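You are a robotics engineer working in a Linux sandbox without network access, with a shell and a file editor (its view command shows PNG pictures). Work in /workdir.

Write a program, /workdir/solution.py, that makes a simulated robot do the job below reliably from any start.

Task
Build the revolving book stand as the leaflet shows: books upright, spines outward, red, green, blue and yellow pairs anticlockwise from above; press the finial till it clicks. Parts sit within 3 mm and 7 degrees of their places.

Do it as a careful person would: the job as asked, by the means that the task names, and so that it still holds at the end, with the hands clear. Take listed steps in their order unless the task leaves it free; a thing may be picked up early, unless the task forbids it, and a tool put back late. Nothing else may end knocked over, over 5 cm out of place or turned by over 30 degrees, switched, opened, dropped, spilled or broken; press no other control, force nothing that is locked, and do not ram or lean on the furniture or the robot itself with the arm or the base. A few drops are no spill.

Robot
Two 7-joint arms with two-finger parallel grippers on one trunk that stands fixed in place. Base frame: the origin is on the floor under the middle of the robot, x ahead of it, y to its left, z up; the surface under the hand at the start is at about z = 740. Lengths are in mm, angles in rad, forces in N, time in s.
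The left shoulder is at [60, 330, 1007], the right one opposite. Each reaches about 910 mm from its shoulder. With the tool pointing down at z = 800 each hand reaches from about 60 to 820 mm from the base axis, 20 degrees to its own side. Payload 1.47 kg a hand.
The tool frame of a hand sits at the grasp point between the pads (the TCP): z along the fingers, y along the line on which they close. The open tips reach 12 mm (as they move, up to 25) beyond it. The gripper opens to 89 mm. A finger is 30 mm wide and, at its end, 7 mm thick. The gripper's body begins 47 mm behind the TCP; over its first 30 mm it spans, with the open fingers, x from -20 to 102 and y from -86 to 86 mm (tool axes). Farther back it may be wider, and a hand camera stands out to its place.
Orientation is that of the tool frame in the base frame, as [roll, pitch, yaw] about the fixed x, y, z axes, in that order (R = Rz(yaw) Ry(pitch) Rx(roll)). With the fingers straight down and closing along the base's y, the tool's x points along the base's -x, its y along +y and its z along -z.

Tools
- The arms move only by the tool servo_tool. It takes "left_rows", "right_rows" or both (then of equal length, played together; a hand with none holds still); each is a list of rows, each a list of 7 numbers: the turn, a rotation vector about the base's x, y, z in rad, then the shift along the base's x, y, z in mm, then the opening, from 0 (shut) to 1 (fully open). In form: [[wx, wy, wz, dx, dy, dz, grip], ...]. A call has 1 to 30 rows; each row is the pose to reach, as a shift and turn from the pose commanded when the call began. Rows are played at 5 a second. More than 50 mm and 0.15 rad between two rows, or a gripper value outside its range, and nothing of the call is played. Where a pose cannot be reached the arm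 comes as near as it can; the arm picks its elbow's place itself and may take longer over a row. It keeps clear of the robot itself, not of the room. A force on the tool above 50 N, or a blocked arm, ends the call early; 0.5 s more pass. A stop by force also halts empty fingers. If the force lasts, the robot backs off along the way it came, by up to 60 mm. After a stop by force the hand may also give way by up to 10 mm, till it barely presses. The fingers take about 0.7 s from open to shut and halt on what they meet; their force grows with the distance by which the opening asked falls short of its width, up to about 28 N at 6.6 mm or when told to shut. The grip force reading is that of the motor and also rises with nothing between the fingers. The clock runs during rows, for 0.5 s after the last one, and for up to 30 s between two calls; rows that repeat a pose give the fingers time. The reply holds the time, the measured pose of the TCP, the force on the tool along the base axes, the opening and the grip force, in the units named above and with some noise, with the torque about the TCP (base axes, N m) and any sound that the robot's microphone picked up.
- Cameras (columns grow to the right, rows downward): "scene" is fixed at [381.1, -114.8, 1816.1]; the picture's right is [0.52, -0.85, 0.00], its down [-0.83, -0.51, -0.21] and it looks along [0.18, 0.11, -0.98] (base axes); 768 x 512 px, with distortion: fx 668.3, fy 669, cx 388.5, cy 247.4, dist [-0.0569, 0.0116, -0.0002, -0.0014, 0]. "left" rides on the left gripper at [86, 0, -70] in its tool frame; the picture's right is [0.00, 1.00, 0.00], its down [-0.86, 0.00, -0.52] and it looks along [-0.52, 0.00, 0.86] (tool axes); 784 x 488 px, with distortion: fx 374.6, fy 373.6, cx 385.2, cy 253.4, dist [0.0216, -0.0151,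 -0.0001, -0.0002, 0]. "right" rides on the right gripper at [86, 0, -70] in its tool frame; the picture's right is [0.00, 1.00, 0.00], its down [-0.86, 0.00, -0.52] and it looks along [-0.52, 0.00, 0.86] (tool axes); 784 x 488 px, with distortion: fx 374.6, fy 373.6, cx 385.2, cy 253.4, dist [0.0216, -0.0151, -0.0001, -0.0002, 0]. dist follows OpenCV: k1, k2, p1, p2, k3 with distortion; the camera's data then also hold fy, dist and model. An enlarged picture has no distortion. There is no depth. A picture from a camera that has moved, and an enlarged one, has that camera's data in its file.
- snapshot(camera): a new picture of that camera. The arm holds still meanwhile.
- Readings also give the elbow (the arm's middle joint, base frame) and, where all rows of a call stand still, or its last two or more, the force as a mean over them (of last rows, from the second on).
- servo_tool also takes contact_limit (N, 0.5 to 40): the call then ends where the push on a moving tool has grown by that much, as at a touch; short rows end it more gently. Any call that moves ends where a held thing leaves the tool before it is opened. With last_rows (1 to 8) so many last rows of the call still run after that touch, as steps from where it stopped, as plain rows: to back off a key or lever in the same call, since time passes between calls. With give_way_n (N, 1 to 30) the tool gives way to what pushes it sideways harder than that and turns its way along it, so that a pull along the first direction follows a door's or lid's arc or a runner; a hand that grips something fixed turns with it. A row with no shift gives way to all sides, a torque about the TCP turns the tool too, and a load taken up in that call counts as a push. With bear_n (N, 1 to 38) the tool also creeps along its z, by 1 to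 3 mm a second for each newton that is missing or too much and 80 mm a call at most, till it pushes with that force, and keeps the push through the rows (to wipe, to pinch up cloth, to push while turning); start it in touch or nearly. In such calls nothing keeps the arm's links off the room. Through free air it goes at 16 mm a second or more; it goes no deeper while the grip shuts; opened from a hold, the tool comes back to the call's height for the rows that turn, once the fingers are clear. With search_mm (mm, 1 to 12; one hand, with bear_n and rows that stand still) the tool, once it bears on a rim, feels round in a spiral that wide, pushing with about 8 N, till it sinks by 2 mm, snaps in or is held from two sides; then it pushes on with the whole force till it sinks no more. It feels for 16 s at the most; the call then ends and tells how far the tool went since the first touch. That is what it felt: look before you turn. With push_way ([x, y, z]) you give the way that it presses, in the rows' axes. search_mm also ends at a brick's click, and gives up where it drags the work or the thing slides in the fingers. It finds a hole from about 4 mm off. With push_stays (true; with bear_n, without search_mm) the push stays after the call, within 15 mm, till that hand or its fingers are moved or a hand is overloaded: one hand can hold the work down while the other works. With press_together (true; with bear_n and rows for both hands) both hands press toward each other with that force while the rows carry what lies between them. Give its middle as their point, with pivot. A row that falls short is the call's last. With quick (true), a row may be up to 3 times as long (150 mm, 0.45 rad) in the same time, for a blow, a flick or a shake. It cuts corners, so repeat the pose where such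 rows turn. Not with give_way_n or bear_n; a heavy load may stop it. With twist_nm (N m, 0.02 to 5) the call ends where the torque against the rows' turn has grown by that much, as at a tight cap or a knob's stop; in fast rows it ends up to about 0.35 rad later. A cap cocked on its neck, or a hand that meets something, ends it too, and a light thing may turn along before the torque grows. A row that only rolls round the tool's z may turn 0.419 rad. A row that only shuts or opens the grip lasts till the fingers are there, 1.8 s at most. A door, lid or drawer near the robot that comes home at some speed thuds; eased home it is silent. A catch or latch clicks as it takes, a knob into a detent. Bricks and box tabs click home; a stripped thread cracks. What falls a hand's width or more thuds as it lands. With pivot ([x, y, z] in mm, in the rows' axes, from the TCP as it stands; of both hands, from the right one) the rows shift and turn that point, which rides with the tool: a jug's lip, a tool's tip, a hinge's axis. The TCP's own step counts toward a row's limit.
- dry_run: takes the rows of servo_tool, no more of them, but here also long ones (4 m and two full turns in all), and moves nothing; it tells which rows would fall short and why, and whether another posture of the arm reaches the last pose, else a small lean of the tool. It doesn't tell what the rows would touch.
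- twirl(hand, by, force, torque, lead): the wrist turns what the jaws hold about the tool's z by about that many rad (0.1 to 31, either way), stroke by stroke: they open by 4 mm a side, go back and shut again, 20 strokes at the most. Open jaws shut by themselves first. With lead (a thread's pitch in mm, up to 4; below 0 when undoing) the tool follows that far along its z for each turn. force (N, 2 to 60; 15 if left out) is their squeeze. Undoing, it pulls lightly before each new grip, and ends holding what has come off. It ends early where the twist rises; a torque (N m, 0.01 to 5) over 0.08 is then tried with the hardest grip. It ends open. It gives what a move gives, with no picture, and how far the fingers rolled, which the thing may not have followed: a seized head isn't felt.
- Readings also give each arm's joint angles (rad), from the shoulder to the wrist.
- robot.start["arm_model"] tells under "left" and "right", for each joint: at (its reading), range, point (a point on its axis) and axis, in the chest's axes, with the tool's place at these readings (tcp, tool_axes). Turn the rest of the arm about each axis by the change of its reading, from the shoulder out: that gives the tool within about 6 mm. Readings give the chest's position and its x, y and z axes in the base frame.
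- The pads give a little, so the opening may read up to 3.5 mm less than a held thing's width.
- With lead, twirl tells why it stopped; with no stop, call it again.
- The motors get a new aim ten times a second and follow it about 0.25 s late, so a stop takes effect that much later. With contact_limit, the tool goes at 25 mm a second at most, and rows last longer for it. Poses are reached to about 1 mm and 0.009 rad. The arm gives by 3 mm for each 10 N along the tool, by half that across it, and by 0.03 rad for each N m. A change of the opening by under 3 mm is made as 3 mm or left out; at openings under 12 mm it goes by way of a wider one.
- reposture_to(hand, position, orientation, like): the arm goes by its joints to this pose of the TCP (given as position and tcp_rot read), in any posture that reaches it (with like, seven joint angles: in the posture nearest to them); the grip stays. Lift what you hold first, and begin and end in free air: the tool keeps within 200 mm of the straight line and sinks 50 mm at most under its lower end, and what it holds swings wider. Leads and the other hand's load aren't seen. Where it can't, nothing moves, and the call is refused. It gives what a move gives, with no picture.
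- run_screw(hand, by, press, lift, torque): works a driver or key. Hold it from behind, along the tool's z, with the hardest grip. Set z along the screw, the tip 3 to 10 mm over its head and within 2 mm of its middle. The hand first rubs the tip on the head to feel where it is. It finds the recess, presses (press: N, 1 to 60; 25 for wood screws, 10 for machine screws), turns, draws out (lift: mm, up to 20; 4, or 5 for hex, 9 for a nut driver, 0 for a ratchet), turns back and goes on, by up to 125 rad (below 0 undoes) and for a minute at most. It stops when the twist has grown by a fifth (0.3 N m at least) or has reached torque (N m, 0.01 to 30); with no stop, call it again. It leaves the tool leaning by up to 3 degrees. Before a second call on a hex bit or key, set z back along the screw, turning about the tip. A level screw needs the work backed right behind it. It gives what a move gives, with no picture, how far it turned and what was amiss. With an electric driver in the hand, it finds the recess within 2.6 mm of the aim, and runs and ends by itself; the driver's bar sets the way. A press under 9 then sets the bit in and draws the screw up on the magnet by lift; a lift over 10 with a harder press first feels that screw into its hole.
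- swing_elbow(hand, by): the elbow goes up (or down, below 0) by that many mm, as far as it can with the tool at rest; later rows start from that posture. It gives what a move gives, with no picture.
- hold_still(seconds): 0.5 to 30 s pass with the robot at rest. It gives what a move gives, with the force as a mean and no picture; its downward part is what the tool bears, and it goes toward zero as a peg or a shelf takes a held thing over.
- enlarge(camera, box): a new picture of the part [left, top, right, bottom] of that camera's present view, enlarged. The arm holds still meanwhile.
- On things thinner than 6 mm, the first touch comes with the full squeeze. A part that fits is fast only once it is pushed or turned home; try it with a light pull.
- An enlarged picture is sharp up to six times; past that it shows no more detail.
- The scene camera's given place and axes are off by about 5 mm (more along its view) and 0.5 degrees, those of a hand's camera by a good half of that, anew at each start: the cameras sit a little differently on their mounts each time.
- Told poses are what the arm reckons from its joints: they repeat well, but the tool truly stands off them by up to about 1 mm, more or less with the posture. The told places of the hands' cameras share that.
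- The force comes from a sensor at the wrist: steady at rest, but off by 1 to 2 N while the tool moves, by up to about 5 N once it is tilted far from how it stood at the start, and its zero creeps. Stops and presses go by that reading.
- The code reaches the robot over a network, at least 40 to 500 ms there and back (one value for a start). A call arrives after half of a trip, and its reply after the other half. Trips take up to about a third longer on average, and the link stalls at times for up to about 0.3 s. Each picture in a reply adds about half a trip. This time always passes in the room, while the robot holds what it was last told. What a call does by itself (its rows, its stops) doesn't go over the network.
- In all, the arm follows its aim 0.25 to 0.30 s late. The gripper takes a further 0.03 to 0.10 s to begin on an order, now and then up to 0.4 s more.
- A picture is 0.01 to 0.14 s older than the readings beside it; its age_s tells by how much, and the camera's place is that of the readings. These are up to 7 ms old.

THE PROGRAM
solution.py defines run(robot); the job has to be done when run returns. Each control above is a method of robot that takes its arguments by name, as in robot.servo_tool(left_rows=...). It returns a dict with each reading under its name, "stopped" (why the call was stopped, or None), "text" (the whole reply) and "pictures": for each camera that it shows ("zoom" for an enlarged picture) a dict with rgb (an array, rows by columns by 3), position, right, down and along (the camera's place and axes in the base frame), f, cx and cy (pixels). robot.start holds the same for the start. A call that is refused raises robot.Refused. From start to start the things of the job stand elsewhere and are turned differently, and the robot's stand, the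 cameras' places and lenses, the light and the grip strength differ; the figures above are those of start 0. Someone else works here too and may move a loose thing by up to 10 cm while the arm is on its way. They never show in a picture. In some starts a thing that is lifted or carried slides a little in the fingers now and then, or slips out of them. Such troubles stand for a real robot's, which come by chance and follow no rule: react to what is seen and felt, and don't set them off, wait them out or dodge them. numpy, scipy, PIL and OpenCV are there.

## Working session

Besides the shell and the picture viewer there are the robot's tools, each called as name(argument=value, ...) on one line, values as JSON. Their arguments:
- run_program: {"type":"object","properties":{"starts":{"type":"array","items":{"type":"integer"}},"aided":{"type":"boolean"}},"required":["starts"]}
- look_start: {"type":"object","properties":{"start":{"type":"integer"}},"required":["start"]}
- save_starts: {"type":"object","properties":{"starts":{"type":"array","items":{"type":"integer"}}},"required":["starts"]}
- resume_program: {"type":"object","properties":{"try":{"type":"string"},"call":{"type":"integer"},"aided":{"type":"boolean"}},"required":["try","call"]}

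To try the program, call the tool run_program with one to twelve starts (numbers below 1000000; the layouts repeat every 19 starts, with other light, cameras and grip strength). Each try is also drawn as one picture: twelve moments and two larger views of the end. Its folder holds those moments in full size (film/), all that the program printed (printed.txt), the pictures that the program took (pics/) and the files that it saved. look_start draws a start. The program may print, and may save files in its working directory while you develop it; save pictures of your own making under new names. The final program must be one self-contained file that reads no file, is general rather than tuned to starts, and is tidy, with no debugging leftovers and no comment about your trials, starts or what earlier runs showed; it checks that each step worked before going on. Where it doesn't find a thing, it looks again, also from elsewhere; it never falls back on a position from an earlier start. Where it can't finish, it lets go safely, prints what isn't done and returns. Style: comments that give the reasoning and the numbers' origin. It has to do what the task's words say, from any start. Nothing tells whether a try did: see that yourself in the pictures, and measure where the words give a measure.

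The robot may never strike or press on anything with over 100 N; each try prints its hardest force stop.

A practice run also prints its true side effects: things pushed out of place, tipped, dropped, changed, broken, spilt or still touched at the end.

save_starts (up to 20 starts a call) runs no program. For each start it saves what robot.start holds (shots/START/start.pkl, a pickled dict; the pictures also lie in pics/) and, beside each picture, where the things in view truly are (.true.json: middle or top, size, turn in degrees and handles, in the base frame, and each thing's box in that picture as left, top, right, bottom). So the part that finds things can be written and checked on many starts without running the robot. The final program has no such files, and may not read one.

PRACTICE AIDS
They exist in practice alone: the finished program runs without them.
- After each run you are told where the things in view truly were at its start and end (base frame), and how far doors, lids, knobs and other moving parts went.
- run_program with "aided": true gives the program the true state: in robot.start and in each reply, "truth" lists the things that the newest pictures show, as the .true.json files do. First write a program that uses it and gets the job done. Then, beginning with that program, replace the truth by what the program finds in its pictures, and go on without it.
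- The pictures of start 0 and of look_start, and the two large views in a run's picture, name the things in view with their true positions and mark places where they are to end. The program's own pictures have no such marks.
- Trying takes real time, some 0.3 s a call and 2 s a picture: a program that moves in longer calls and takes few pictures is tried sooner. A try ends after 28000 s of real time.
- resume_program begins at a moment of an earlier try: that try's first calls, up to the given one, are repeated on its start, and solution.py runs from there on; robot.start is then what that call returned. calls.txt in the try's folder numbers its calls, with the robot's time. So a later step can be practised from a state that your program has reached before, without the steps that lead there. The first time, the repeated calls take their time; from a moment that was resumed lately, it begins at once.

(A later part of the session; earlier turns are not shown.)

```bash
cd /workdir && ls -la . src dev runs && cat dev/mk.sh && cat src/10_base.py src/12_shapes.py
```

```text
.:
total 64
drwxr-xr-x  8 agent agent  4096 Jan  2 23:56 .
drwxr-xr-x 22 root  root   4096 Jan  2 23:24 ..
drwxr-xr-x  2 agent agent  4096 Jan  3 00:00 dev
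drwxr-xr-x  2 agent agent  4096 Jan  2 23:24 pics
drwxr-xr-x 16 agent agent  4096 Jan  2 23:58 runs
drwxr-xr-x 21 agent agent  4096 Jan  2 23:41 shots
-rw-r--r--  1 agent agent 31252 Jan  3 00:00 solution.py
drwxr-xr-x  2 agent agent  4096 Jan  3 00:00 src
drwxr-xr-x  3 agent agent  4096 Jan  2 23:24 start0

dev:
total 16104
drwxr-xr-x 2 agent agent    4096 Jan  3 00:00 .
drwxr-xr-x 8 agent agent    4096 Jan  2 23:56 ..
-rw-r--r-- 1 agent agent  844534 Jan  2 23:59 a.png
-rw-r--r-- 1 agent agent 3068291 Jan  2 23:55 b.png
-rw-r--r-- 1 agent agent    2234 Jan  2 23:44 base0.py
-rw-r--r-- 1 agent agent 2726601 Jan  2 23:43 c.png
-rw-r--r-- 1 agent agent     667 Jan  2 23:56 collect.py
-rw-r--r-- 1 agent agent    1406 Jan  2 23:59 cols.py
-rw-r--r-- 1 agent agent    1507 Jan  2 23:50 leaf.py
-rw-r--r-- 1 agent agent 3171727 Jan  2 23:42 m1.png
-rw-r--r-- 1 agent agent 3273153 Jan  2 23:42 m2.png
-rw-r--r-- 1 agent agent 3300312 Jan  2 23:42 m3.png
-rw-r--r-- 1 agent agent    2264 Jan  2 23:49 meas1.py
-rwxr-xr-x 1 agent agent     392 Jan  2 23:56 mk.sh
-rw-r--r-- 1 agent agent     759 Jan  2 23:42 mont.py
-rw-r--r-- 1 agent agent    1049 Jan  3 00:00 off.py
-rw-r--r-- 1 agent agent     285 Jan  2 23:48 show.py
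-rw-r--r-- 1 agent agent   30583 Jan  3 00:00 sol.py
-rw-r--r-- 1 agent agent     979 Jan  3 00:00 t_find.py
-rw-r--r-- 1 agent agent    2805 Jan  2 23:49 vis0.py

runs:
total 64
drwxr-xr-x 16 agent agent 4096 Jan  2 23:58 .
drwxr-xr-x  8 agent agent 4096 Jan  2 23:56 ..
drwxr-xr-x  4 agent agent 4096 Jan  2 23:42 002_start0
drwxr-xr-x  4 agent agent 4096 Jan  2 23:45 003_start0
drwxr-xr-x  4 agent agent 4096 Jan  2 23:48 004_start0
drwxr-xr-x  4 agent agent 4096 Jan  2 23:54 005_start8
drwxr-xr-x  4 agent agent 4096 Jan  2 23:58 006_start19
drwxr-xr-x  4 agent agent 4096 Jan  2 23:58 006_start20
drwxr-xr-x  4 agent agent 4096 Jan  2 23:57 006_start21
drwxr-xr-x  4 agent agent 4096 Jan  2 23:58 006_start22
drwxr-xr-x  4 agent agent 4096 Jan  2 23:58 006_start23
drwxr-xr-x  4 agent agent 4096 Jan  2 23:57 006_start24
drwxr-xr-x  4 agent agent 4096 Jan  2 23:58 006_start25
drwxr-xr-x  4 agent agent 4096 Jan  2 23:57 006_start26
drwxr-xr-x  4 agent agent 4096 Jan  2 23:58 006_start28
drwxr-xr-x  4 agent agent 4096 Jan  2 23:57 006_start29

src:
total 44
drwxr-xr-x 2 agent agent  4096 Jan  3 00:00 .
drwxr-xr-x 8 agent agent  4096 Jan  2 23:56 ..
-rw-r--r-- 1 agent agent  2296 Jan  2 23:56 10_base.py
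-rw-r--r-- 1 agent agent  7397 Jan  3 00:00 12_shapes.py
-rw-r--r-- 1 agent agent 10410 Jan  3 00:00 14_view.py
-rw-r--r-- 1 agent agent  6895 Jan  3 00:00 16_find.py
-rw-r--r-- 1 agent agent  3577 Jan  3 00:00 20_hand.py
#!/bin/bash
# concatenates src/*.py (and any extra files) into solution.py
cd /workdir; python3 - "$@" <<'P'
import sys,glob
parts=[open(f).read().strip('\n') for f in sorted(glob.glob('src/*.py'))+sys.argv[1:]]
s='\n\n\n'.join(parts)+'\n'
compile(s,'solution.py','exec')
open('solution.py','w').write(s)
open('dev/sol.py','w').write('\n\n\n'.join(parts[:len(parts)-len(sys.argv)+1])+'\n')
P
"""Builds the revolving book stand in the leaflet's order."""
import itertools

import cv2
import numpy as np
from scipy import ndimage
from scipy.spatial.transform import Rotation

PI = np.pi
UP = np.array([0.0, 0.0, 1.0])
TABLE = 740.0
TRAY = 748.0
FULL_OPENING = 89.0
SHOULDER = {"left": np.array([60.0, 330.0, 1007.0]), "right": np.array([60.0, -330.0, 1007.0])}
CAMERA_TILT = 0.543


class Trouble(Exception):
    """A step did not work out."""


def turn(vector):
    return Rotation.from_rotvec(np.array(vector, float)).as_matrix()


def turn_z(angle):
    c, s = np.cos(angle), np.sin(angle)
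    return np.array([[c, -s, 0.0], [s, c, 0.0], [0.0, 0.0, 1.0]])


def turn_vector(matrix):
    return Rotation.from_matrix(matrix).as_rotvec()


def wrap(angle, period=2 * PI):
    return (angle + period / 2) % period - period / 2


def norm(vector):
    return float(np.linalg.norm(vector))


def at_height(point, z):
    return np.array([point[0], point[1], z], float)


class Pose:
    """A place p and axes R; `a @ b` chains two poses, `a(points)` carries points along."""

    def __init__(self, p=(0, 0, 0), R=np.eye(3)):
        self.p, self.R = np.array(p, float), np.array(R, float)

    def __call__(self, points):
        return np.asarray(points, float) @ self.R.T + self.p

    def __matmul__(self, other):
        return Pose(self(other.p), self.R @ other.R)

    def inverse(self):
        return Pose(-self.p @ self.R, self.R.T)

    def shifted(self, by):
        return Pose(self.p + by, self.R)

    @property
    def yaw(self):
        """Taken from the y axis, which stays level when a hand tilts about its closing line."""
        return float(np.arctan2(-self.R[0, 1], self.R[1, 1]))


def upright(point, yaw=0.0):
    return Pose(point, turn_z(yaw))


def tool_pose(point, heading, tilt=0.0):
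    """Fingers down with the camera on the side `heading`; `tilt` swings the tips to that side."""
    return Pose(point, turn_z(heading) @ np.diag([1.0, -1.0, -1.0]) @ turn([0, tilt, 0]))


def heading_of(tool):
    return wrap(tool.yaw + PI)


def tip_reach(opening):
    """How far the tips stand beyond the TCP: they swing on 55 mm links, from 25 mm at an
    opening of 18 mm to 12 mm when fully open."""
    return np.sqrt(55.0 ** 2 - ((opening - 18.0) / 2) ** 2) - 30.0
# ---------------------------------------------------------------------------------------------
# Shapes. Sizes were measured in enlarged hand-camera pictures of the kit. Each part's frame
# lies in the middle of its underside with z up.
# ---------------------------------------------------------------------------------------------

FOOT_HEIGHT, SPINDLE_HEIGHT, RING_HEIGHT = 18.0, 156.0, 8.0
PLATE, STOREY, TOP_PLATE, BOSS = 15.0, 80.0, 8.0, 14.0
HOLE_AT, SLOT_AT, SLOT_DEPTH, PIN_DEPTH = 65.0, (44.0, -13.5), 9.0, 8.0
DECK_SEAT = TABLE + FOOT_HEIGHT + RING_HEIGHT
SPINDLE_TOP = TABLE + SPINDLE_HEIGHT


def line(a, b, count):
    """Edge samples are rows of a point and the edge's direction there."""
    a, b = np.array(a, float), np.array(b, float)
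    shares = (np.arange(count) + 1) / (count + 1)
    return np.c_[a + np.outer(shares, b - a), np.tile((b - a) / norm(b - a), (count, 1))]


def circle(centre, radius, count):
    a = np.arange(count) * 2 * PI / count
    return np.c_[centre + radius * np.c_[np.cos(a), np.sin(a), 0 * a], -np.sin(a), np.cos(a), 0 * a]


def fourfold(*samples):
    rows = np.vstack(samples).reshape(-1, 3)
    return np.vstack([(rows @ turn_z(k * PI / 2).T).reshape(-1, 6) for k in range(4)])


def box_corners(box):
    return np.array(list(itertools.product(*zip(*box))), float)


def box_edges(box, spacing):
    return np.vstack([line(a, b, max(3, int(norm(b - a) / spacing)))
                      for a, b in itertools.combinations(box_corners(box), 2) if (a != b).sum() == 1])


def behind_boxes(points, eye, boxes):
    """Which points a box hides. Boxes are shrunk by 0.3 mm so as not to hide their own edges."""
    hidden = np.zeros(len(points), bool)
    way = eye - points + 1e-9
    for low, high in boxes:
        a, b = (np.add(low, 0.3) - points) / way, (np.add(high, -0.3) - points) / way
        enter, leave = np.minimum(a, b).max(1), np.maximum(a, b).min(1)
        hidden |= (enter < leave) & (leave > 0) & (enter < 1)
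    return hidden


class Shape:
    """A part's visible edges, and boxes that stand for its bulk."""

    def __init__(self, name, edges, boxes):
        self.name, self.edges, self.boxes = name, np.vstack(edges), boxes
        self.height = max(high[2] for _, high in boxes)
        self.cloud = np.vstack([
            list(itertools.product(*[np.linspace(a, b, int((b - a) / 7) + 2) for a, b in zip(*box)]))
            for box in boxes])

    def outline(self, eye):
        return self.edges[~behind_boxes(self.edges[:, :3], eye, self.boxes)]


class Turned(Shape):
    """A turned part, from its profile of (z, radius); its outline depends on the viewpoint."""

    def __init__(self, name, profile, rims, boxes, spacing):
        super().__init__(name, [circle((0, 0, z), r, count) for z, r, count in rims], boxes)
        self.profile = np.array(profile, float)
        self.flank = np.vstack([line((r0, 0, z0), (r1, 0, z1), max(1, int((z1 - z0) / spacing)))
                                for (z0, r0), (z1, r1) in zip(profile, profile[1:]) if z1 - z0 > 1])

    def outline(self, eye):
        r, _, z, dr, _, dz = self.flank.T
        grazing = (r + dr / dz * (eye[2] - z)) / (np.hypot(eye[0], eye[1]) + 1e-9)
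        samples = [self.edges]
        for side in (1, -1):
            a = np.arctan2(eye[1], eye[0]) + side * np.arccos(np.clip(grazing, -1, 1))
            c, s = np.cos(a), np.sin(a)
            samples.append(np.c_[r * c, r * s, z, dr * c, dr * s, dz][abs(grazing) < 1])
        samples = np.vstack(samples)
        way = eye - samples[:, :3]
        way /= np.linalg.norm(way, axis=1, keepdims=True)
        ray = samples[:, None, :3] + np.geomspace(0.7, 150, 40)[:, None] * way[:, None]
        bulk = np.interp(ray[..., 2], *self.profile.T, left=0, right=0)
        return samples[~(np.hypot(ray[..., 0], ray[..., 1]) < bulk - 0.1).any(1)]


FOOT = Turned("foot", [(0, 70), (10, 70), (18, 58), (18.01, 4), (151, 4), (156, 2)],
              [(0, 70, 60), (10, 70, 60), (156, 2, 16)],
              [((-50, -50, 0), (50, 50, 18)), ((-4, -4, 18), (4, 4, 156))], 4)
RING = Turned("bearing ring", [(0, 18), (8, 18)], [(0, 18, 40), (8, 18, 60), (8, 4.4, 30)],
              [((-16, -16, 0), (16, 16, 8))], 3)
LOWER_DECK = Shape("lower deck", [
    fourfold(line((75, -75, 15), (75, 75, 15), 24), circle((HOLE_AT, HOLE_AT, 15), 4.25, 16),
             line((18, -10.75, 15), (70, -10.75, 15), 10), line((18, -16.25, 15), (70, -16.25, 15), 10),
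             line((15.5, -15.5, 95), (15.5, 15.5, 95), 8)),
    circle((0, 0, 95), 4.55, 24)],
    [((-75, -75, 0), (75, 75, 15)), ((-15.5, -15.5, 15), (15.5, 15.5, 95))])
TOP_DECK = Shape("top deck", [
    fourfold(line((75, -75, 8), (75, 75, 8), 24), circle((HOLE_AT, HOLE_AT, 8), 4.75, 20)),
    circle((0, 0, 22), 18, 30), circle((0, 0, 22), 4.4, 24)],
    [((-75, -75, 0), (75, 75, 8)), ((-13, -13, 8), (13, 13, 22))])
PARTITION_BOX = ((-26, -2.5, 0), (26, 2.5, 89))
PARTITION = Shape("partition", [box_edges(PARTITION_BOX, 4)], [PARTITION_BOX])
POST = Turned("post", [(0, 2), (4, 3.9), (8, 3.9), (8.01, 6.5), (16, 6.5), (19, 4.8), (22, 6.3),
                       (26, 4.6), (42, 6), (54, 6), (70, 4.6), (74, 6.3), (77, 4.8), (80, 6.5),
                       (88, 6.5), (88.01, 3.9), (93, 3.9), (98, 2)],
              [(8.01, 6.5, 30), (88, 6.5, 36), (98, 2, 16)], [((-6.5, -6.5, 0), (6.5, 6.5, 98))], 2.5)
FINIAL = Turned("finial", [(0, 11), (14, 11), (14.01, 5.5), (16, 5.8), (19, 8.2), (21.5, 9.5),
                           (23.5, 9.5), (26, 7.8), (31, 3)],
                [(0, 11, 40), (14, 11, 40), (31, 3, 12)], [((-10, -10, 0), (10, 10, 31))], 1.2)
# A book's spine faces its +x. The block of pages lies a little inside the covers.
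BOOK_BOX = ((-25, -12, 0), (25, 12, 70))
PAGES_BOX = ((-23.5, -10, 69), (21, 10, 69.01))
BOOK = Shape("book", [
    *[line((-25, y, z), (23, y, z), 10) for y in (-12, 12) for z in (0, 69.5)],
    *[line((x, y, 0), (x, y, 70), 8) for x, y in ((-25, -12), (-25, 12), (24.4, -11.4), (24.4, 11.4))],
    *[line((25, -11, z), (25, 11, z), 10) for z in (0.5, 69.3)],
    *[line((-23.5, y, 69.5), (21, y, 69.5), 14) for y in (-10, 10)],
    *[line((x, -10, 69), (x, 10, 69), 10) for x in (-23.5, 21)]],
    [((-24.5, -11.6, 0), (24.5, 11.6, 69))])


def gripper_boxes(opening):
    """The gripper's bulk in the tool frame, as one hand's camera shows the other hand."""
    gap, tip = opening / 2, tip_reach(opening)
    finger = [((-15, gap, tip - 42), (15, gap + 6.5, tip)),              # the thin end
              ((-15, gap, tip - 52), (15, gap + 14, tip - 11.5)),        # the rib on its back
              ((-15, gap, tip - 55), (15, gap + 20, tip - 41)),
              ((-15, gap + 3, tip - 75), (15, gap + 36, tip - 52)),
              ((-15, gap + 20, tip - 85), (15, min(gap + 60, 86), tip - 62))]
    mirrored = [((low[0], -high[1], low[2]), (high[0], -low[1], high[2])) for low, high in finger]
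    return finger + mirrored + [((-28, -60, -85), (28, 60, -47)), ((-53, -55, -250), (42, 55, -83)),
                                ((74, -16, -100), (110, 16, -58)), ((30, -10, -130), (90, 10, -80))]


class Thing:
    """A part and where it was last seen or put."""

    def __init__(self, shape, pose, colour=None):
        self.shape, self.pose, self.colour = shape, pose, colour

    def __str__(self):
        return f"{self.colour} {self.shape.name}" if self.colour else self.shape.name
```

```bash
cd /workdir && cat src/14_view.py
```

```text
# ---------------------------------------------------------------------------------------------
# Pictures, and fitting a shape's edges to them.
# ---------------------------------------------------------------------------------------------

# Ranges of hue (degrees), saturation and brightness, sampled from the kit under various light.
COLOURS = {
    "wood": ((14, 33), (0.33, 1), 25), "pale": ((31, 64), (0.13, 0.6), 80),
    "brass": ((33, 60), (0.55, 1), 30), "white": ((-40, 320), (0, 0.24), 175),
    "felt": ((75, 195), (0.05, 0.42), 12), "red": ((-30, 13), (0.36, 1), 35),
    "green": ((85, 170), (0.38, 1), 25), "blue": ((200, 255), (0.3, 1), 25),
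    "yellow": ((38, 66), (0.42, 1), 60)}
FELT_TINT = np.array([0.833, 1.0, 0.85])


class View:
    """One picture of a hand camera, freed of lens distortion."""

    def __init__(self, picture, hand):
        self.hand, self.tool = hand, hand.pose
        self.fingers = gripper_boxes(hand.opening)[:10]
        # The camera's data count from a pixel's corner, OpenCV from its middle.
        self.K = np.array([[picture["f"], 0, picture["cx"] - 0.5],
                           [0, picture.get("fy", picture["f"]), picture["cy"] - 0.5], [0, 0, 1]])
        self.rgb = np.ascontiguousarray(picture["rgb"], np.uint8)
        self.size = self.rgb.shape[1::-1]
        if picture.get("dist") is not None:
            maps = cv2.initUndistortRectifyMap(self.K, np.array(picture["dist"], float), None, self.K,
                                               self.size, cv2.CV_32FC1)
            self.rgb = cv2.remap(self.rgb, *maps, cv2.INTER_CUBIC, borderMode=cv2.BORDER_REPLICATE)
        self.smooth = cv2.GaussianBlur(self.rgb.astype(np.float32), (0, 0), 0.9)
        u, _, v = np.linalg.svd(np.array([picture[k] for k in ("right", "down", "along")], float).T)
        self.told = Pose(picture["position"], u @ v)

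    @property
    def camera(self):
        return self.told @ self.hand.mount

    def project(self, points):
        q = self.camera.inverse()(np.atleast_2d(points)) @ self.K.T
        return q[:, :2] / np.maximum(q[:, 2:], 1.0)

    def sees(self, points, screens=()):
        """Which points lie in the picture, hidden neither by the fingers nor by other things."""
        pixels = self.project(points)
        seen = (pixels > 3).all(1) & (pixels < np.subtract(self.size, 4)).all(1)
        for pose, boxes in [(self.tool, self.fingers)] + [(t.pose, t.shape.boxes) for t in screens]:
            back = pose.inverse()
            seen &= ~behind_boxes(back(points), back(self.camera.p), boxes)
        return seen

    def clear_of_fingers(self):
        mask = np.ones(self.size[::-1], np.uint8)
        for box in self.fingers:
            hull = cv2.convexHull(self.project(self.tool(box_corners(box))).astype(np.int32))
            cv2.fillConvexPoly(mask, hull, 0)
        return cv2.erode(mask, np.ones((21, 21), np.uint8)).astype(np.float32)

    def felt_balance(self):
        """Channel gains that give the table's felt its usual tint, undoing the colour cast."""
        r, g, b = self.smooth.transpose(2, 0, 1)
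        felt = np.median(self.smooth[(g > 1.06 * r) & (g > b) & (g < 1.7 * r)], axis=0)
        return np.clip(np.nan_to_num(FELT_TINT * felt[1] / felt, nan=1.0), 0.8, 1.25)

    def mask(self, name):
        """Where the picture shows a colour; "dark" is a hole or slot in wood."""
        if name == "dark":
            red = self.smooth[..., 0]
            around = cv2.morphologyEx(red, cv2.MORPH_CLOSE, np.ones((25, 25), np.uint8))
            return (red < 0.5 * around).astype(np.float32)
        balanced = (self.smooth * self.hand.balance).astype(np.float32)
        hue, saturation, value = cv2.split(cv2.cvtColor(balanced, cv2.COLOR_RGB2HSV))
        (h0, h1), (s0, s1), darkest = COLOURS[name]
        hue = (hue + 40) % 360 - 40
        return ((hue >= h0) & (hue <= h1) & (saturation >= s0) & (saturation <= s1)
                & (value >= darkest)).astype(np.float32)

    def shows(self, name, points, screens=()):
        """The colour mask at those points that are in sight."""
        u, v = np.round(self.project(points)[self.sees(points, screens)]).astype(int).T
        return self.mask(name)[v, u]

    def edges_across(self, pixels, normals, reach):
        """Offsets and strengths (0 to 1) of the six clearest edges along each normal."""
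        steps = np.arange(-reach - 1, reach + 1.01, 0.5)
        along = np.c_[normals[:, 1], -normals[:, 0]]
        lanes = []
        for aside in (-1.5, 0, 1.5):
            at = ((pixels + aside * along)[:, None] + steps[:, None] * normals[:, None]).astype(np.float32)
            lanes.append(cv2.remap(self.smooth, at[..., 0], at[..., 1], cv2.INTER_CUBIC,
                                   borderMode=cv2.BORDER_REPLICATE))
        mean = sum(lanes) / 3
        slope = np.linalg.norm(mean[:, 2:] - mean[:, :-2], axis=2)
        askew = np.linalg.norm(lanes[2] - lanes[0], axis=2)[:, 2:-2] / 3
        before, here, after = slope[:, :-2], slope[:, 1:-1], slope[:, 2:]
        # Grain alone gives slopes of about 2 grey levels a pixel; edges that run askew count less.
        clear = np.maximum(here - 1.5 * askew - 1.5, 0) * (here >= before) * (here > after)
        offsets = steps[2:-2] + 0.25 * (before - after) / np.minimum(before - 2 * here + after, -1e-3)
        best = np.argsort(-clear, axis=1)[:, :6]
        clear = np.take_along_axis(clear, best, 1)
        return np.take_along_axis(offsets, best, 1) * (clear > 0), clear / (clear + 4)


def nudged(pose, step, about=(0, 0, 0)):
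    """The pose after a shift and a turn (six numbers) in its own axes, about a point of its own."""
    R = turn(step[3:])
    return pose @ Pose(step[:3] + about - R @ about, R)


class Edges:
    """A shape's outline laid over one picture, with the picture's edges near each sample."""

    def __init__(self, shape, pose, view, spread, about, screens):
        samples = shape.outline(pose.inverse()(view.camera.p))
        samples = samples[view.sees(pose(samples[:, :3]), screens)]
        self.view, self.points = view, samples[:, :3]
        self.pixels = view.project(pose(self.points))
        along = view.project(pose(self.points + 0.05 * samples[:, 3:])) - self.pixels
        self.normals = np.c_[-along[:, 1], along[:, 0]] / (np.hypot(*along.T)[:, None] + 1e-12)
        self.jacobian = np.stack([self.shift(nudged(pose, 1e-3 * axis, about)) * 1e3
                                  for axis in np.eye(6)], axis=1)
        # An edge is good to about 0.7 pixels, and the models to about 0.2 mm.
        self.blur = np.full(len(samples), np.hypot(0.7, 0.2 * view.K[0, 0] / norm(pose.p - view.camera.p)))
        self.offsets = self.strengths = np.zeros((0, 6))
        if len(samples):
            reach = np.linalg.norm(self.jacobian * spread, axis=1).max() * 2.5 + 3 * self.blur[0]
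            self.offsets, self.strengths = view.edges_across(self.pixels, self.normals, min(int(reach), 120))

    def shift(self, pose):
        return ((self.view.project(pose(self.points)) - self.pixels) * self.normals).sum(1)


class Fit:
    """The pose near `guess` at which a shape's outline lies best on the pictures' edges.

    `spread` tells how far off the guess may be (three shifts, three turns, in the shape's axes).
    A cloud of trial poses that shrinks round the best one gets past stray edges; least squares
    then finish. `support` is the share of the visible outline that lies on an edge."""

    TRIALS = np.vstack([np.zeros(6), np.random.default_rng(0).normal(size=(500, 6))])

    def __init__(self, shape, guess, views, spread, about=(0, 0, 0), screens=()):
        spread, about = np.maximum(spread, 1e-6), np.array(about, float)
        self.pose, self.support, self.step = guess, 0.0, np.zeros(6)
        for share in (1, 0.55, 0.3, 0.15, 0.07, 0, 0, 0):
            self.edges = [Edges(shape, self.pose, view, share * spread, about, screens) for view in views]
            J, blur, offsets, strengths = (np.concatenate([getattr(e, name) for e in self.edges])
                                           for name in ("jacobian", "blur", "offsets", "strengths"))
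            if len(J) < 15:
                self.support = 0.0
                return
            if share:
                trials = self.TRIALS * share * spread
                width = np.hypot(blur, 0.3 * share * np.linalg.norm(J * spread, axis=1))[:, None]
                miss = (((trials @ J.T)[..., None] - offsets) / width).astype(np.float32)
                score = (strengths / (1 + miss ** 2)).max(2).mean(1)
                self.step += trials[np.argmax(score - 0.002 * (((self.step + trials) / spread) ** 2).sum(1))]
            else:
                weights = strengths / (1 + (offsets / blur[:, None]) ** 2) ** 2
                self.matched = offsets[np.arange(len(J)), weights.argmax(1)]
                self.weight = weights.max(1) / blur ** 2
                normal = J.T @ (J * self.weight[:, None]) + np.diag(spread ** -2.0)
                self.step += np.linalg.solve(normal, J.T @ (self.weight * self.matched) - self.step / spread ** 2)
                self.support = float(((abs(offsets) < 1.5 * blur[:, None]) & (strengths > 0.25)).any(1).mean())
            self.pose = nudged(guess, self.step, about)


def calibrate(hand, fits):
    """Finds how the camera sits on its mount: only with the right mount do views of the deck
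    from several headings and places agree. Returns the deck's pose and the misfit in pixels."""
    deck = upright(np.mean([fit.pose.p for fit in fits], axis=0), fits[0].pose.yaw)
    deck.p[2] = min((TABLE, TRAY, DECK_SEAT), key=lambda z: abs(z - deck.p[2]) - 5 * (z == TRAY))

    def misses(x):
        hand.mount = nudged(Pose(), x[:6])
        return np.concatenate([(fit.edges[0].shift(nudged(deck, x[6:])) - fit.matched) * np.sqrt(fit.weight)
                               for fit in fits])

    # The mount is told to 3 mm and 0.3 degrees; the deck lies level at a known height.
    spread = np.array([3, 3, 3, 0.005, 0.005, 0.005, 9, 9, 0.05, 0.001, 0.001, 0.1])
    x = np.zeros(12)
    for _ in range(4):
        miss = misses(x)
        J = np.stack([(misses(x + 1e-4 * axis) - miss) * 1e4 for axis in np.eye(12)], axis=1)
        x -= np.linalg.solve(J.T @ J + np.diag(spread ** -2.0), J.T @ miss + x / spread ** 2)
    return nudged(deck, x[6:]), float(np.sqrt(np.mean(misses(x) ** 2)))
```

```bash
cd /workdir && cat src/16_find.py src/20_hand.py dev/collect.py dev/off.py dev/t_find.py dev/mont.py dev/show.py
```

```text
# ---------------------------------------------------------------------------------------------
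# Finding things anywhere on the table. Colour masks are laid out as plans at the height of a
# part's top; only what truly lies at that height coincides in pictures from several places.
# ---------------------------------------------------------------------------------------------

class Plan:
    """A grid over the table, by default over all that the arms reach; rows run along x."""

    CELL = 1.5

    def __init__(self, views, low=(190, -760), high=(900, 560)):
        self.views, self.low = views, np.array(low, float)
        self.shape = tuple(((high - self.low) / self.CELL).astype(int))

    def place(self, cells):
        return self.low + self.CELL * np.asarray(cells)

    def stack(self, colour, heights):
        """For each view: where the colour shows at all these heights, and where that is in sight."""
        shown, seen = [], []
        for view in self.views:
            both, camera, planes = np.dstack([view.mask(colour), view.clear_of_fingers()]), view.camera, []
            for z in heights:
                plane = np.c_[[0, self.CELL, 0], [self.CELL, 0, 0], at_height(self.low, z) - camera.p]
                planes.append(cv2.warpPerspective(both, view.K @ camera.R.T @ plane, self.shape[::-1],
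                                                  flags=cv2.INTER_LINEAR | cv2.WARP_INVERSE_MAP))
            least = np.min(planes, axis=0)
            shown.append(least[..., 0] * least[..., 1])
            seen.append(least[..., 1])
        return np.array(shown), np.array(seen)

    def layer(self, colour, *heights):
        shown, seen = self.stack(colour, heights)
        return shown.sum(0) / np.maximum(seen.sum(0), min(len(seen), 1.3))

    def match(self, terms, radius, yaws=(0.0,)):
        """The best score and yaw in each cell. A term is a layer and a function of x and y in the
        part's frame that tells where the layer should be set and where it should not."""
        half = int(radius / self.CELL)
        x, y = np.mgrid[-half:half + 1, -half:half + 1] * self.CELL
        best, best_yaw = np.full(self.shape, -9.0, np.float32), np.zeros(self.shape)
        for yaw in yaws:
            score, (c, s) = 0, (np.cos(yaw), np.sin(yaw))
            for layer, pattern in terms:
                inside, outside = pattern(c * x + s * y, c * y - s * x)
                kernel = (inside / inside.sum() - outside / outside.sum()) / len(terms)
                score = score + cv2.filter2D(layer, -1, kernel.astype(np.float32), borderType=cv2.BORDER_CONSTANT)
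            best_yaw[score > best] = yaw
            best = np.maximum(best, score)
        return best, best_yaw

    def peaks(self, matches, least, apart, most):
        """Poses at the best scores, best first; `matches` holds a match for each height of rest."""
        levels = list(matches)
        scores = np.array([matches[z][0] for z in levels])
        rows, columns = np.indices(self.shape)
        found = []
        while len(found) < most and scores.max() > least:
            level, i, j = np.unravel_index(scores.argmax(), scores.shape)
            found.append(upright(at_height(self.place((i, j)), levels[level]), matches[levels[level]][1][i, j]))
            found[-1].score = float(scores.max())  # DEV
            scores[:, np.hypot(rows - i, columns - j) < apart / self.CELL] = -9
        return found


def disc(radius, gap, rim):
    return lambda x, y: (np.hypot(x, y) < radius, abs(np.hypot(x, y) - radius - gap - rim / 2) < rim / 2)


def oblong(half_x, half_y, gap, rim):
    def pattern(x, y):
        out = np.maximum(abs(x) - half_x, abs(y) - half_y)
        return out < 0, (out > gap) & (out < gap + rim)
    return pattern


def corner_holes(x, y):
    return disc(4, 2, 3)(abs(x) - HOLE_AT, abs(y) - HOLE_AT)


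def slots(x, y):
    four = [oblong(25, 2.5, 2, 4)(a - SLOT_AT[0], b - SLOT_AT[1]) for a, b in ((x, y), (y, -x), (-x, -y), (-y, x))]
    return np.any(four, axis=0)


def find_foot(plan):
    return plan.peaks({TABLE: plan.match([(plan.layer("wood", TABLE + 10), disc(68, 4, 9))], 84)}, 0.45, 80, 2)


def find_deck(plan, thickness, levels, marks):
    matches = {}
    for z in levels:
        dark = plan.layer("dark", z + thickness)
        terms = [(plan.layer("wood", z + thickness), oblong(74, 74, 3, 6))] + [(dark, mark) for mark in marks]
        matches[z] = plan.match(terms, 118, np.radians(np.arange(-45, 45, 2.5)))
    return plan.peaks(matches, 0.3, 100, 3)


def find_lower_deck(plan):
    return find_deck(plan, PLATE, [TRAY - 3], [corner_holes, slots])


def find_top_deck(plan):
    return find_deck(plan, TOP_PLATE, [TRAY - 3], [corner_holes])


def find_ring(plan):
    return plan.peaks({z: plan.match([(plan.layer("brass", z + RING_HEIGHT), disc(17, 3, 4))], 26)
                       for z in (TABLE, TRAY)}, 0.35, 25, 4)


def find_finial(plan):
    return plan.peaks({z: plan.match([(plan.layer("brass", z + 11), disc(11, 9, 5))], 27)
                       for z in (TABLE, TRAY)}, 0.25, 25, 8)


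def find_partitions(plan):
    layer = plan.layer("pale", *(TRAY + np.array([15, 40, 65, 87])))
    return plan.peaks({TRAY: plan.match([(layer, oblong(25, 2.3, 3, 6))], 38, np.radians(np.arange(0, 180, 4)))},
                      0.35, 30, 6)


def find_posts(plan):
    layer = plan.layer("wood", *(TRAY + np.array([16, 35, 55, 75, 90])))
    return plan.peaks({TRAY + 2: plan.match([(layer, disc(5, 5, 6))], 18)}, 0.4, 25, 6)


def find_books(plan):
    return plan.peaks({z: plan.match([(plan.layer("white", z + 69), oblong(22, 9.5, 1.5, 4))], 34,
                                     np.radians(np.arange(0, 180, 5))) for z in (TABLE, TRAY)}, 0.4, 24, 12)


def grid(*axes):
    return np.array(list(itertools.product(*axes)), float)


def book_colour(pose, views, screens):
    """The colour of a book's covers, or None if they show none."""
    covers = pose(grid(np.linspace(-20, 20, 9), (-11.7, 11.7), (20, 35, 45, 55, 62, 69.5)))
    share = {name: np.concatenate([view.shows(name, covers, screens) for view in views] + [[0]]).mean()
             for name in ("red", "green", "blue", "yellow")}
    name = max(share, key=share.get)
    return name if share[name] > 0.2 else None


def spine_evidence(pose, colour, views, screens):
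    """Above zero if the pose's +x end is the spine: that end is bound in the covers' colour,
    while the other shows the pages. Both are taken at the same distance from the pages' middle."""
    end = np.vstack([grid((23.6, 24.4, 25.2), np.linspace(-6, 6, 7), (69.7,)),
                     grid((26.3,), np.linspace(-6, 6, 5), (15, 22, 35, 65))])
    shares = [np.concatenate([view.shows(colour, pose(end * (side, 1, 1) - (1.25, 0, 0)), screens)
                              for view in views] + [[0]]).mean() for side in (1, -1)]
    return float(shares[0] - shares[1])
class Hand:
    """One arm, moved by whole poses in the base frame."""

    def __init__(self, robot, side):
        self.robot, self.side = robot, side
        self.mount = Pose()             # how the camera truly sits, in its told axes
        self.balance = np.ones(3)
        self.asked_opening = FULL_OPENING
        self.read(robot.start)
        self.aim = self.pose            # rows count from the commanded pose, so it is tracked here

    def read(self, reply):
        def value(name):
            return reply[f"{self.side}_{name}"]
        self.reply = reply
        self.pose = Pose(value("position"), Rotation.from_euler("xyz", value("tcp_rot")).as_matrix())
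        self.force = np.array(value("ft_force"), float)
        self.opening = float(value("opening"))
        self.joints = np.array(value("joint angles"), float)

    def bearing(self, point):
        d = point - SHOULDER[self.side]
        return np.arctan2(d[1], d[0])

    def wrist(self, tool=None):
        """The last joint's angle, anticlockwise from above, now or foreseen for a pose. It is zero
        with the camera facing away from the forearm and ends at 3.05 rad either way."""
        now = self.joints[6] * (1 if self.side == "left" else -1)
        if tool is None:
            return now
        return wrap(now + tool.yaw - self.aim.yaw - self.bearing(tool.p) + self.bearing(self.aim.p))

    def play(self, poses, **options):
        """Plays poses as rows; True if a touch, a force or a slip stopped them."""
        while poses:
            # 20 rows keep a call's turn under half a revolution, where rotation vectors wrap.
            part, poses = poses[:20], poses[20:]
            rows = [[*turn_vector(q.R @ self.aim.R.T).tolist(), *(q.p - self.aim.p).tolist(),
                     float(self.asked_opening / FULL_OPENING)] for q in part]
            self.read(self.robot.servo_tool(**{f"{self.side}_rows": rows}, **options))
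            if self.reply["stopped"]:
                self.aim = self.pose
                return True
            self.aim = part[-1]
        return False

    def path(self, stops, speed):
        """Straight legs in steps of one row, turning the way that keeps the wrist off its end."""
        poses, start, wrist = [], self.aim, self.wrist()
        for stop in stops:
            by = self.wrist(stop) - wrist + self.bearing(stop.p) - self.bearing(start.p)
            lean = turn_vector(turn_z(-by) @ stop.R @ start.R.T)
            count = int(max(norm(stop.p - start.p) / (speed / 5), np.hypot(by, norm(lean)) / 0.14)) + 1
            for share in np.arange(1, count + 1) / count:
                poses.append(Pose(start.p + share * (stop.p - start.p),
                                  turn_z(share * by) @ turn(share * lean) @ start.R))
            start, wrist = stop, self.wrist(stop)
        return poses

    def go(self, *stops, speed=230.0, opening=None):
        if opening is not None:
            self.asked_opening = opening
        if self.play(self.path(stops, speed) + [stops[-1]]):
            raise Trouble(f"the {self.side} arm was stopped: {self.reply['stopped']}")

    def straighten(self, tool):
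        sign = -1 if self.side == "left" else 1
        bearing = self.bearing(tool.p)
        like = [sign * bearing, 0.0, 0.0, 2.0, 0.0, 1.0, sign * wrap(bearing - heading_of(tool))]
        self.read(self.robot.reposture_to(
            hand=self.side, position=tool.p.tolist(), like=[float(a) for a in like],
            orientation=Rotation.from_matrix(tool.R).as_euler("xyz").tolist()))
        self.aim = tool
def run(robot):
    import pickle,time
    t0=time.time()
    L,R=Hand(robot,'left'),Hand(robot,'right')
    out=[]
    for h,pts in ((L,[(400,20),(580,130),(450,290)]),(R,[(370,-220),(600,-360),(400,-480)])):
        h.straighten(tool_pose([*pts[-1],1070],0,CAMERA_TILT))
    for h,pts in ((L,[(400,20),(580,130),(450,290)]),(R,[(370,-220),(600,-360),(400,-480)])):
        for p in pts:
            h.go(tool_pose([*p,1070],0,CAMERA_TILT),opening=0)
            r=robot.snapshot(camera=h.side)
            out.append(dict(side=h.side,pic=r['pictures'][h.side],truth=r.get('truth'),tag=h.side))
    pickle.dump(out,open('log.pkl','wb'))
    print(t0,time.time()-t0)
import sys,pickle,glob,time; sys.path.insert(0,'/workdir/dev')
from sol import *; from mont import mont
np.set_printoptions(precision=2,suppress=True,linewidth=170)
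CAM=Pose([86,0,-70],np.array([[0,1,0],[-np.cos(.5431),0,-np.sin(.5431)],[-np.sin(.5431),0,np.cos(.5431)]]).T)
class FH:
    def __init__(s): s.mount=Pose(); s.balance=np.ones(3); s.opening=0; s.pose=Pose()
def mkview(pic,h=None,opening=0):
    h=h or FH(); h.opening=opening; v=View(pic,h); v.tool=v.told@CAM.inverse(); return v
def overlay(v,items,k=1,crop=None):
    img=cv2.resize(v.rgb,None,fx=k,fy=k,interpolation=cv2.INTER_CUBIC); U=[]
    for shape,pose in items:
        X=pose(shape.outline(pose.inverse()(v.camera.p))[:,:3]); X=X[v.sees(X)]
        for u in v.project(X):
            U.append(u); cv2.circle(img,tuple(np.round(((u+.5)*k-.5)*16).astype(int).tolist()),12,(255,0,255),-1,cv2.LINE_AA,4)
    if crop and U:
        c=((np.min(U,0)+np.max(U,0))/2*k).astype(int); x,y=np.clip(c-crop//2,0,np.array(img.shape[1::-1])-crop); img=img[y:y+crop,x:x+crop]
    return img
from off import *
for f in sorted(glob.glob('/workdir/runs/006_*/log.pkl')):
    L=pickle.load(open(f,'rb')); H={'left':FH(),'right':FH()}
    V={s:[mkview(e['pic'],H[s]) for e in L if e['side']==s] for s in H}
    for s in H: H[s].balance=V[s][0].felt_balance()
    T={(t['name'],tuple(t['centre'])):t for e in L for t in e['truth']}
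    t0=time.time(); out=f.split('_')[-1][5:7]
    for name,fn,s in (('foot',find_foot,'left'),('lower',find_lower_deck,'left'),('top',find_top_deck,'left'),('ring',find_ring,'left'),('fini',find_finial,'left'),('part',find_partitions,'left'),('post',find_posts,'right'),('book',find_books,'right')):
        out+=' |'+name
        R=fn(Plan(V[s]))
        for p in R:
            d=[norm(p.p[:2]-c[:2]) for (n,c) in T if name in n]
            out+=' %d'%(p.score*100)+('/%d'%min(d) if d and min(d)<20 else '')
            if name=='book': out+=(book_colour(p,V[s],[Thing(BOOK,q) for q in R]) or '-')[0]
    print(out,'%.0fs'%(time.time()-t0))
import sys
from PIL import Image, ImageDraw
def mont(files,out,cols,scale=1.0,labels=None):
    ims=[Image.open(f).convert('RGB') if isinstance(f,str) else Image.fromarray(f) for f in files]
    ims=[i.resize((int(i.width*scale),int(i.height*scale)),Image.LANCZOS) for i in ims]
    w=max(i.width for i in ims);h=max(i.height for i in ims)
    rows=(len(ims)+cols-1)//cols
    M=Image.new('RGB',(w*cols,h*rows))
    for k,i in enumerate(ims):
        M.paste(i,((k%cols)*w,(k//cols)*h))
        ImageDraw.Draw(M).text(((k%cols)*w+3,(k//cols)*h+3),labels[k] if labels else (files[k][-40:] if isinstance(files[k],str) else str(k)),fill=(255,255,0))
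    M.save(out)
if __name__=='__main__':
    mont(sys.argv[4:],sys.argv[1],int(sys.argv[2]),float(sys.argv[3]))
import sys,pickle
sys.path.insert(0,'/workdir/dev')
from mont import mont
L=pickle.load(open(sys.argv[1]+'/log.pkl','rb'))
idx=[int(x) for x in sys.argv[5:]]
mont([L[i]['pic']['rgb'] for i in idx],sys.argv[2],int(sys.argv[3]),float(sys.argv[4]),['%d %s'%(i,L[i]['tag']) for i in idx])
```

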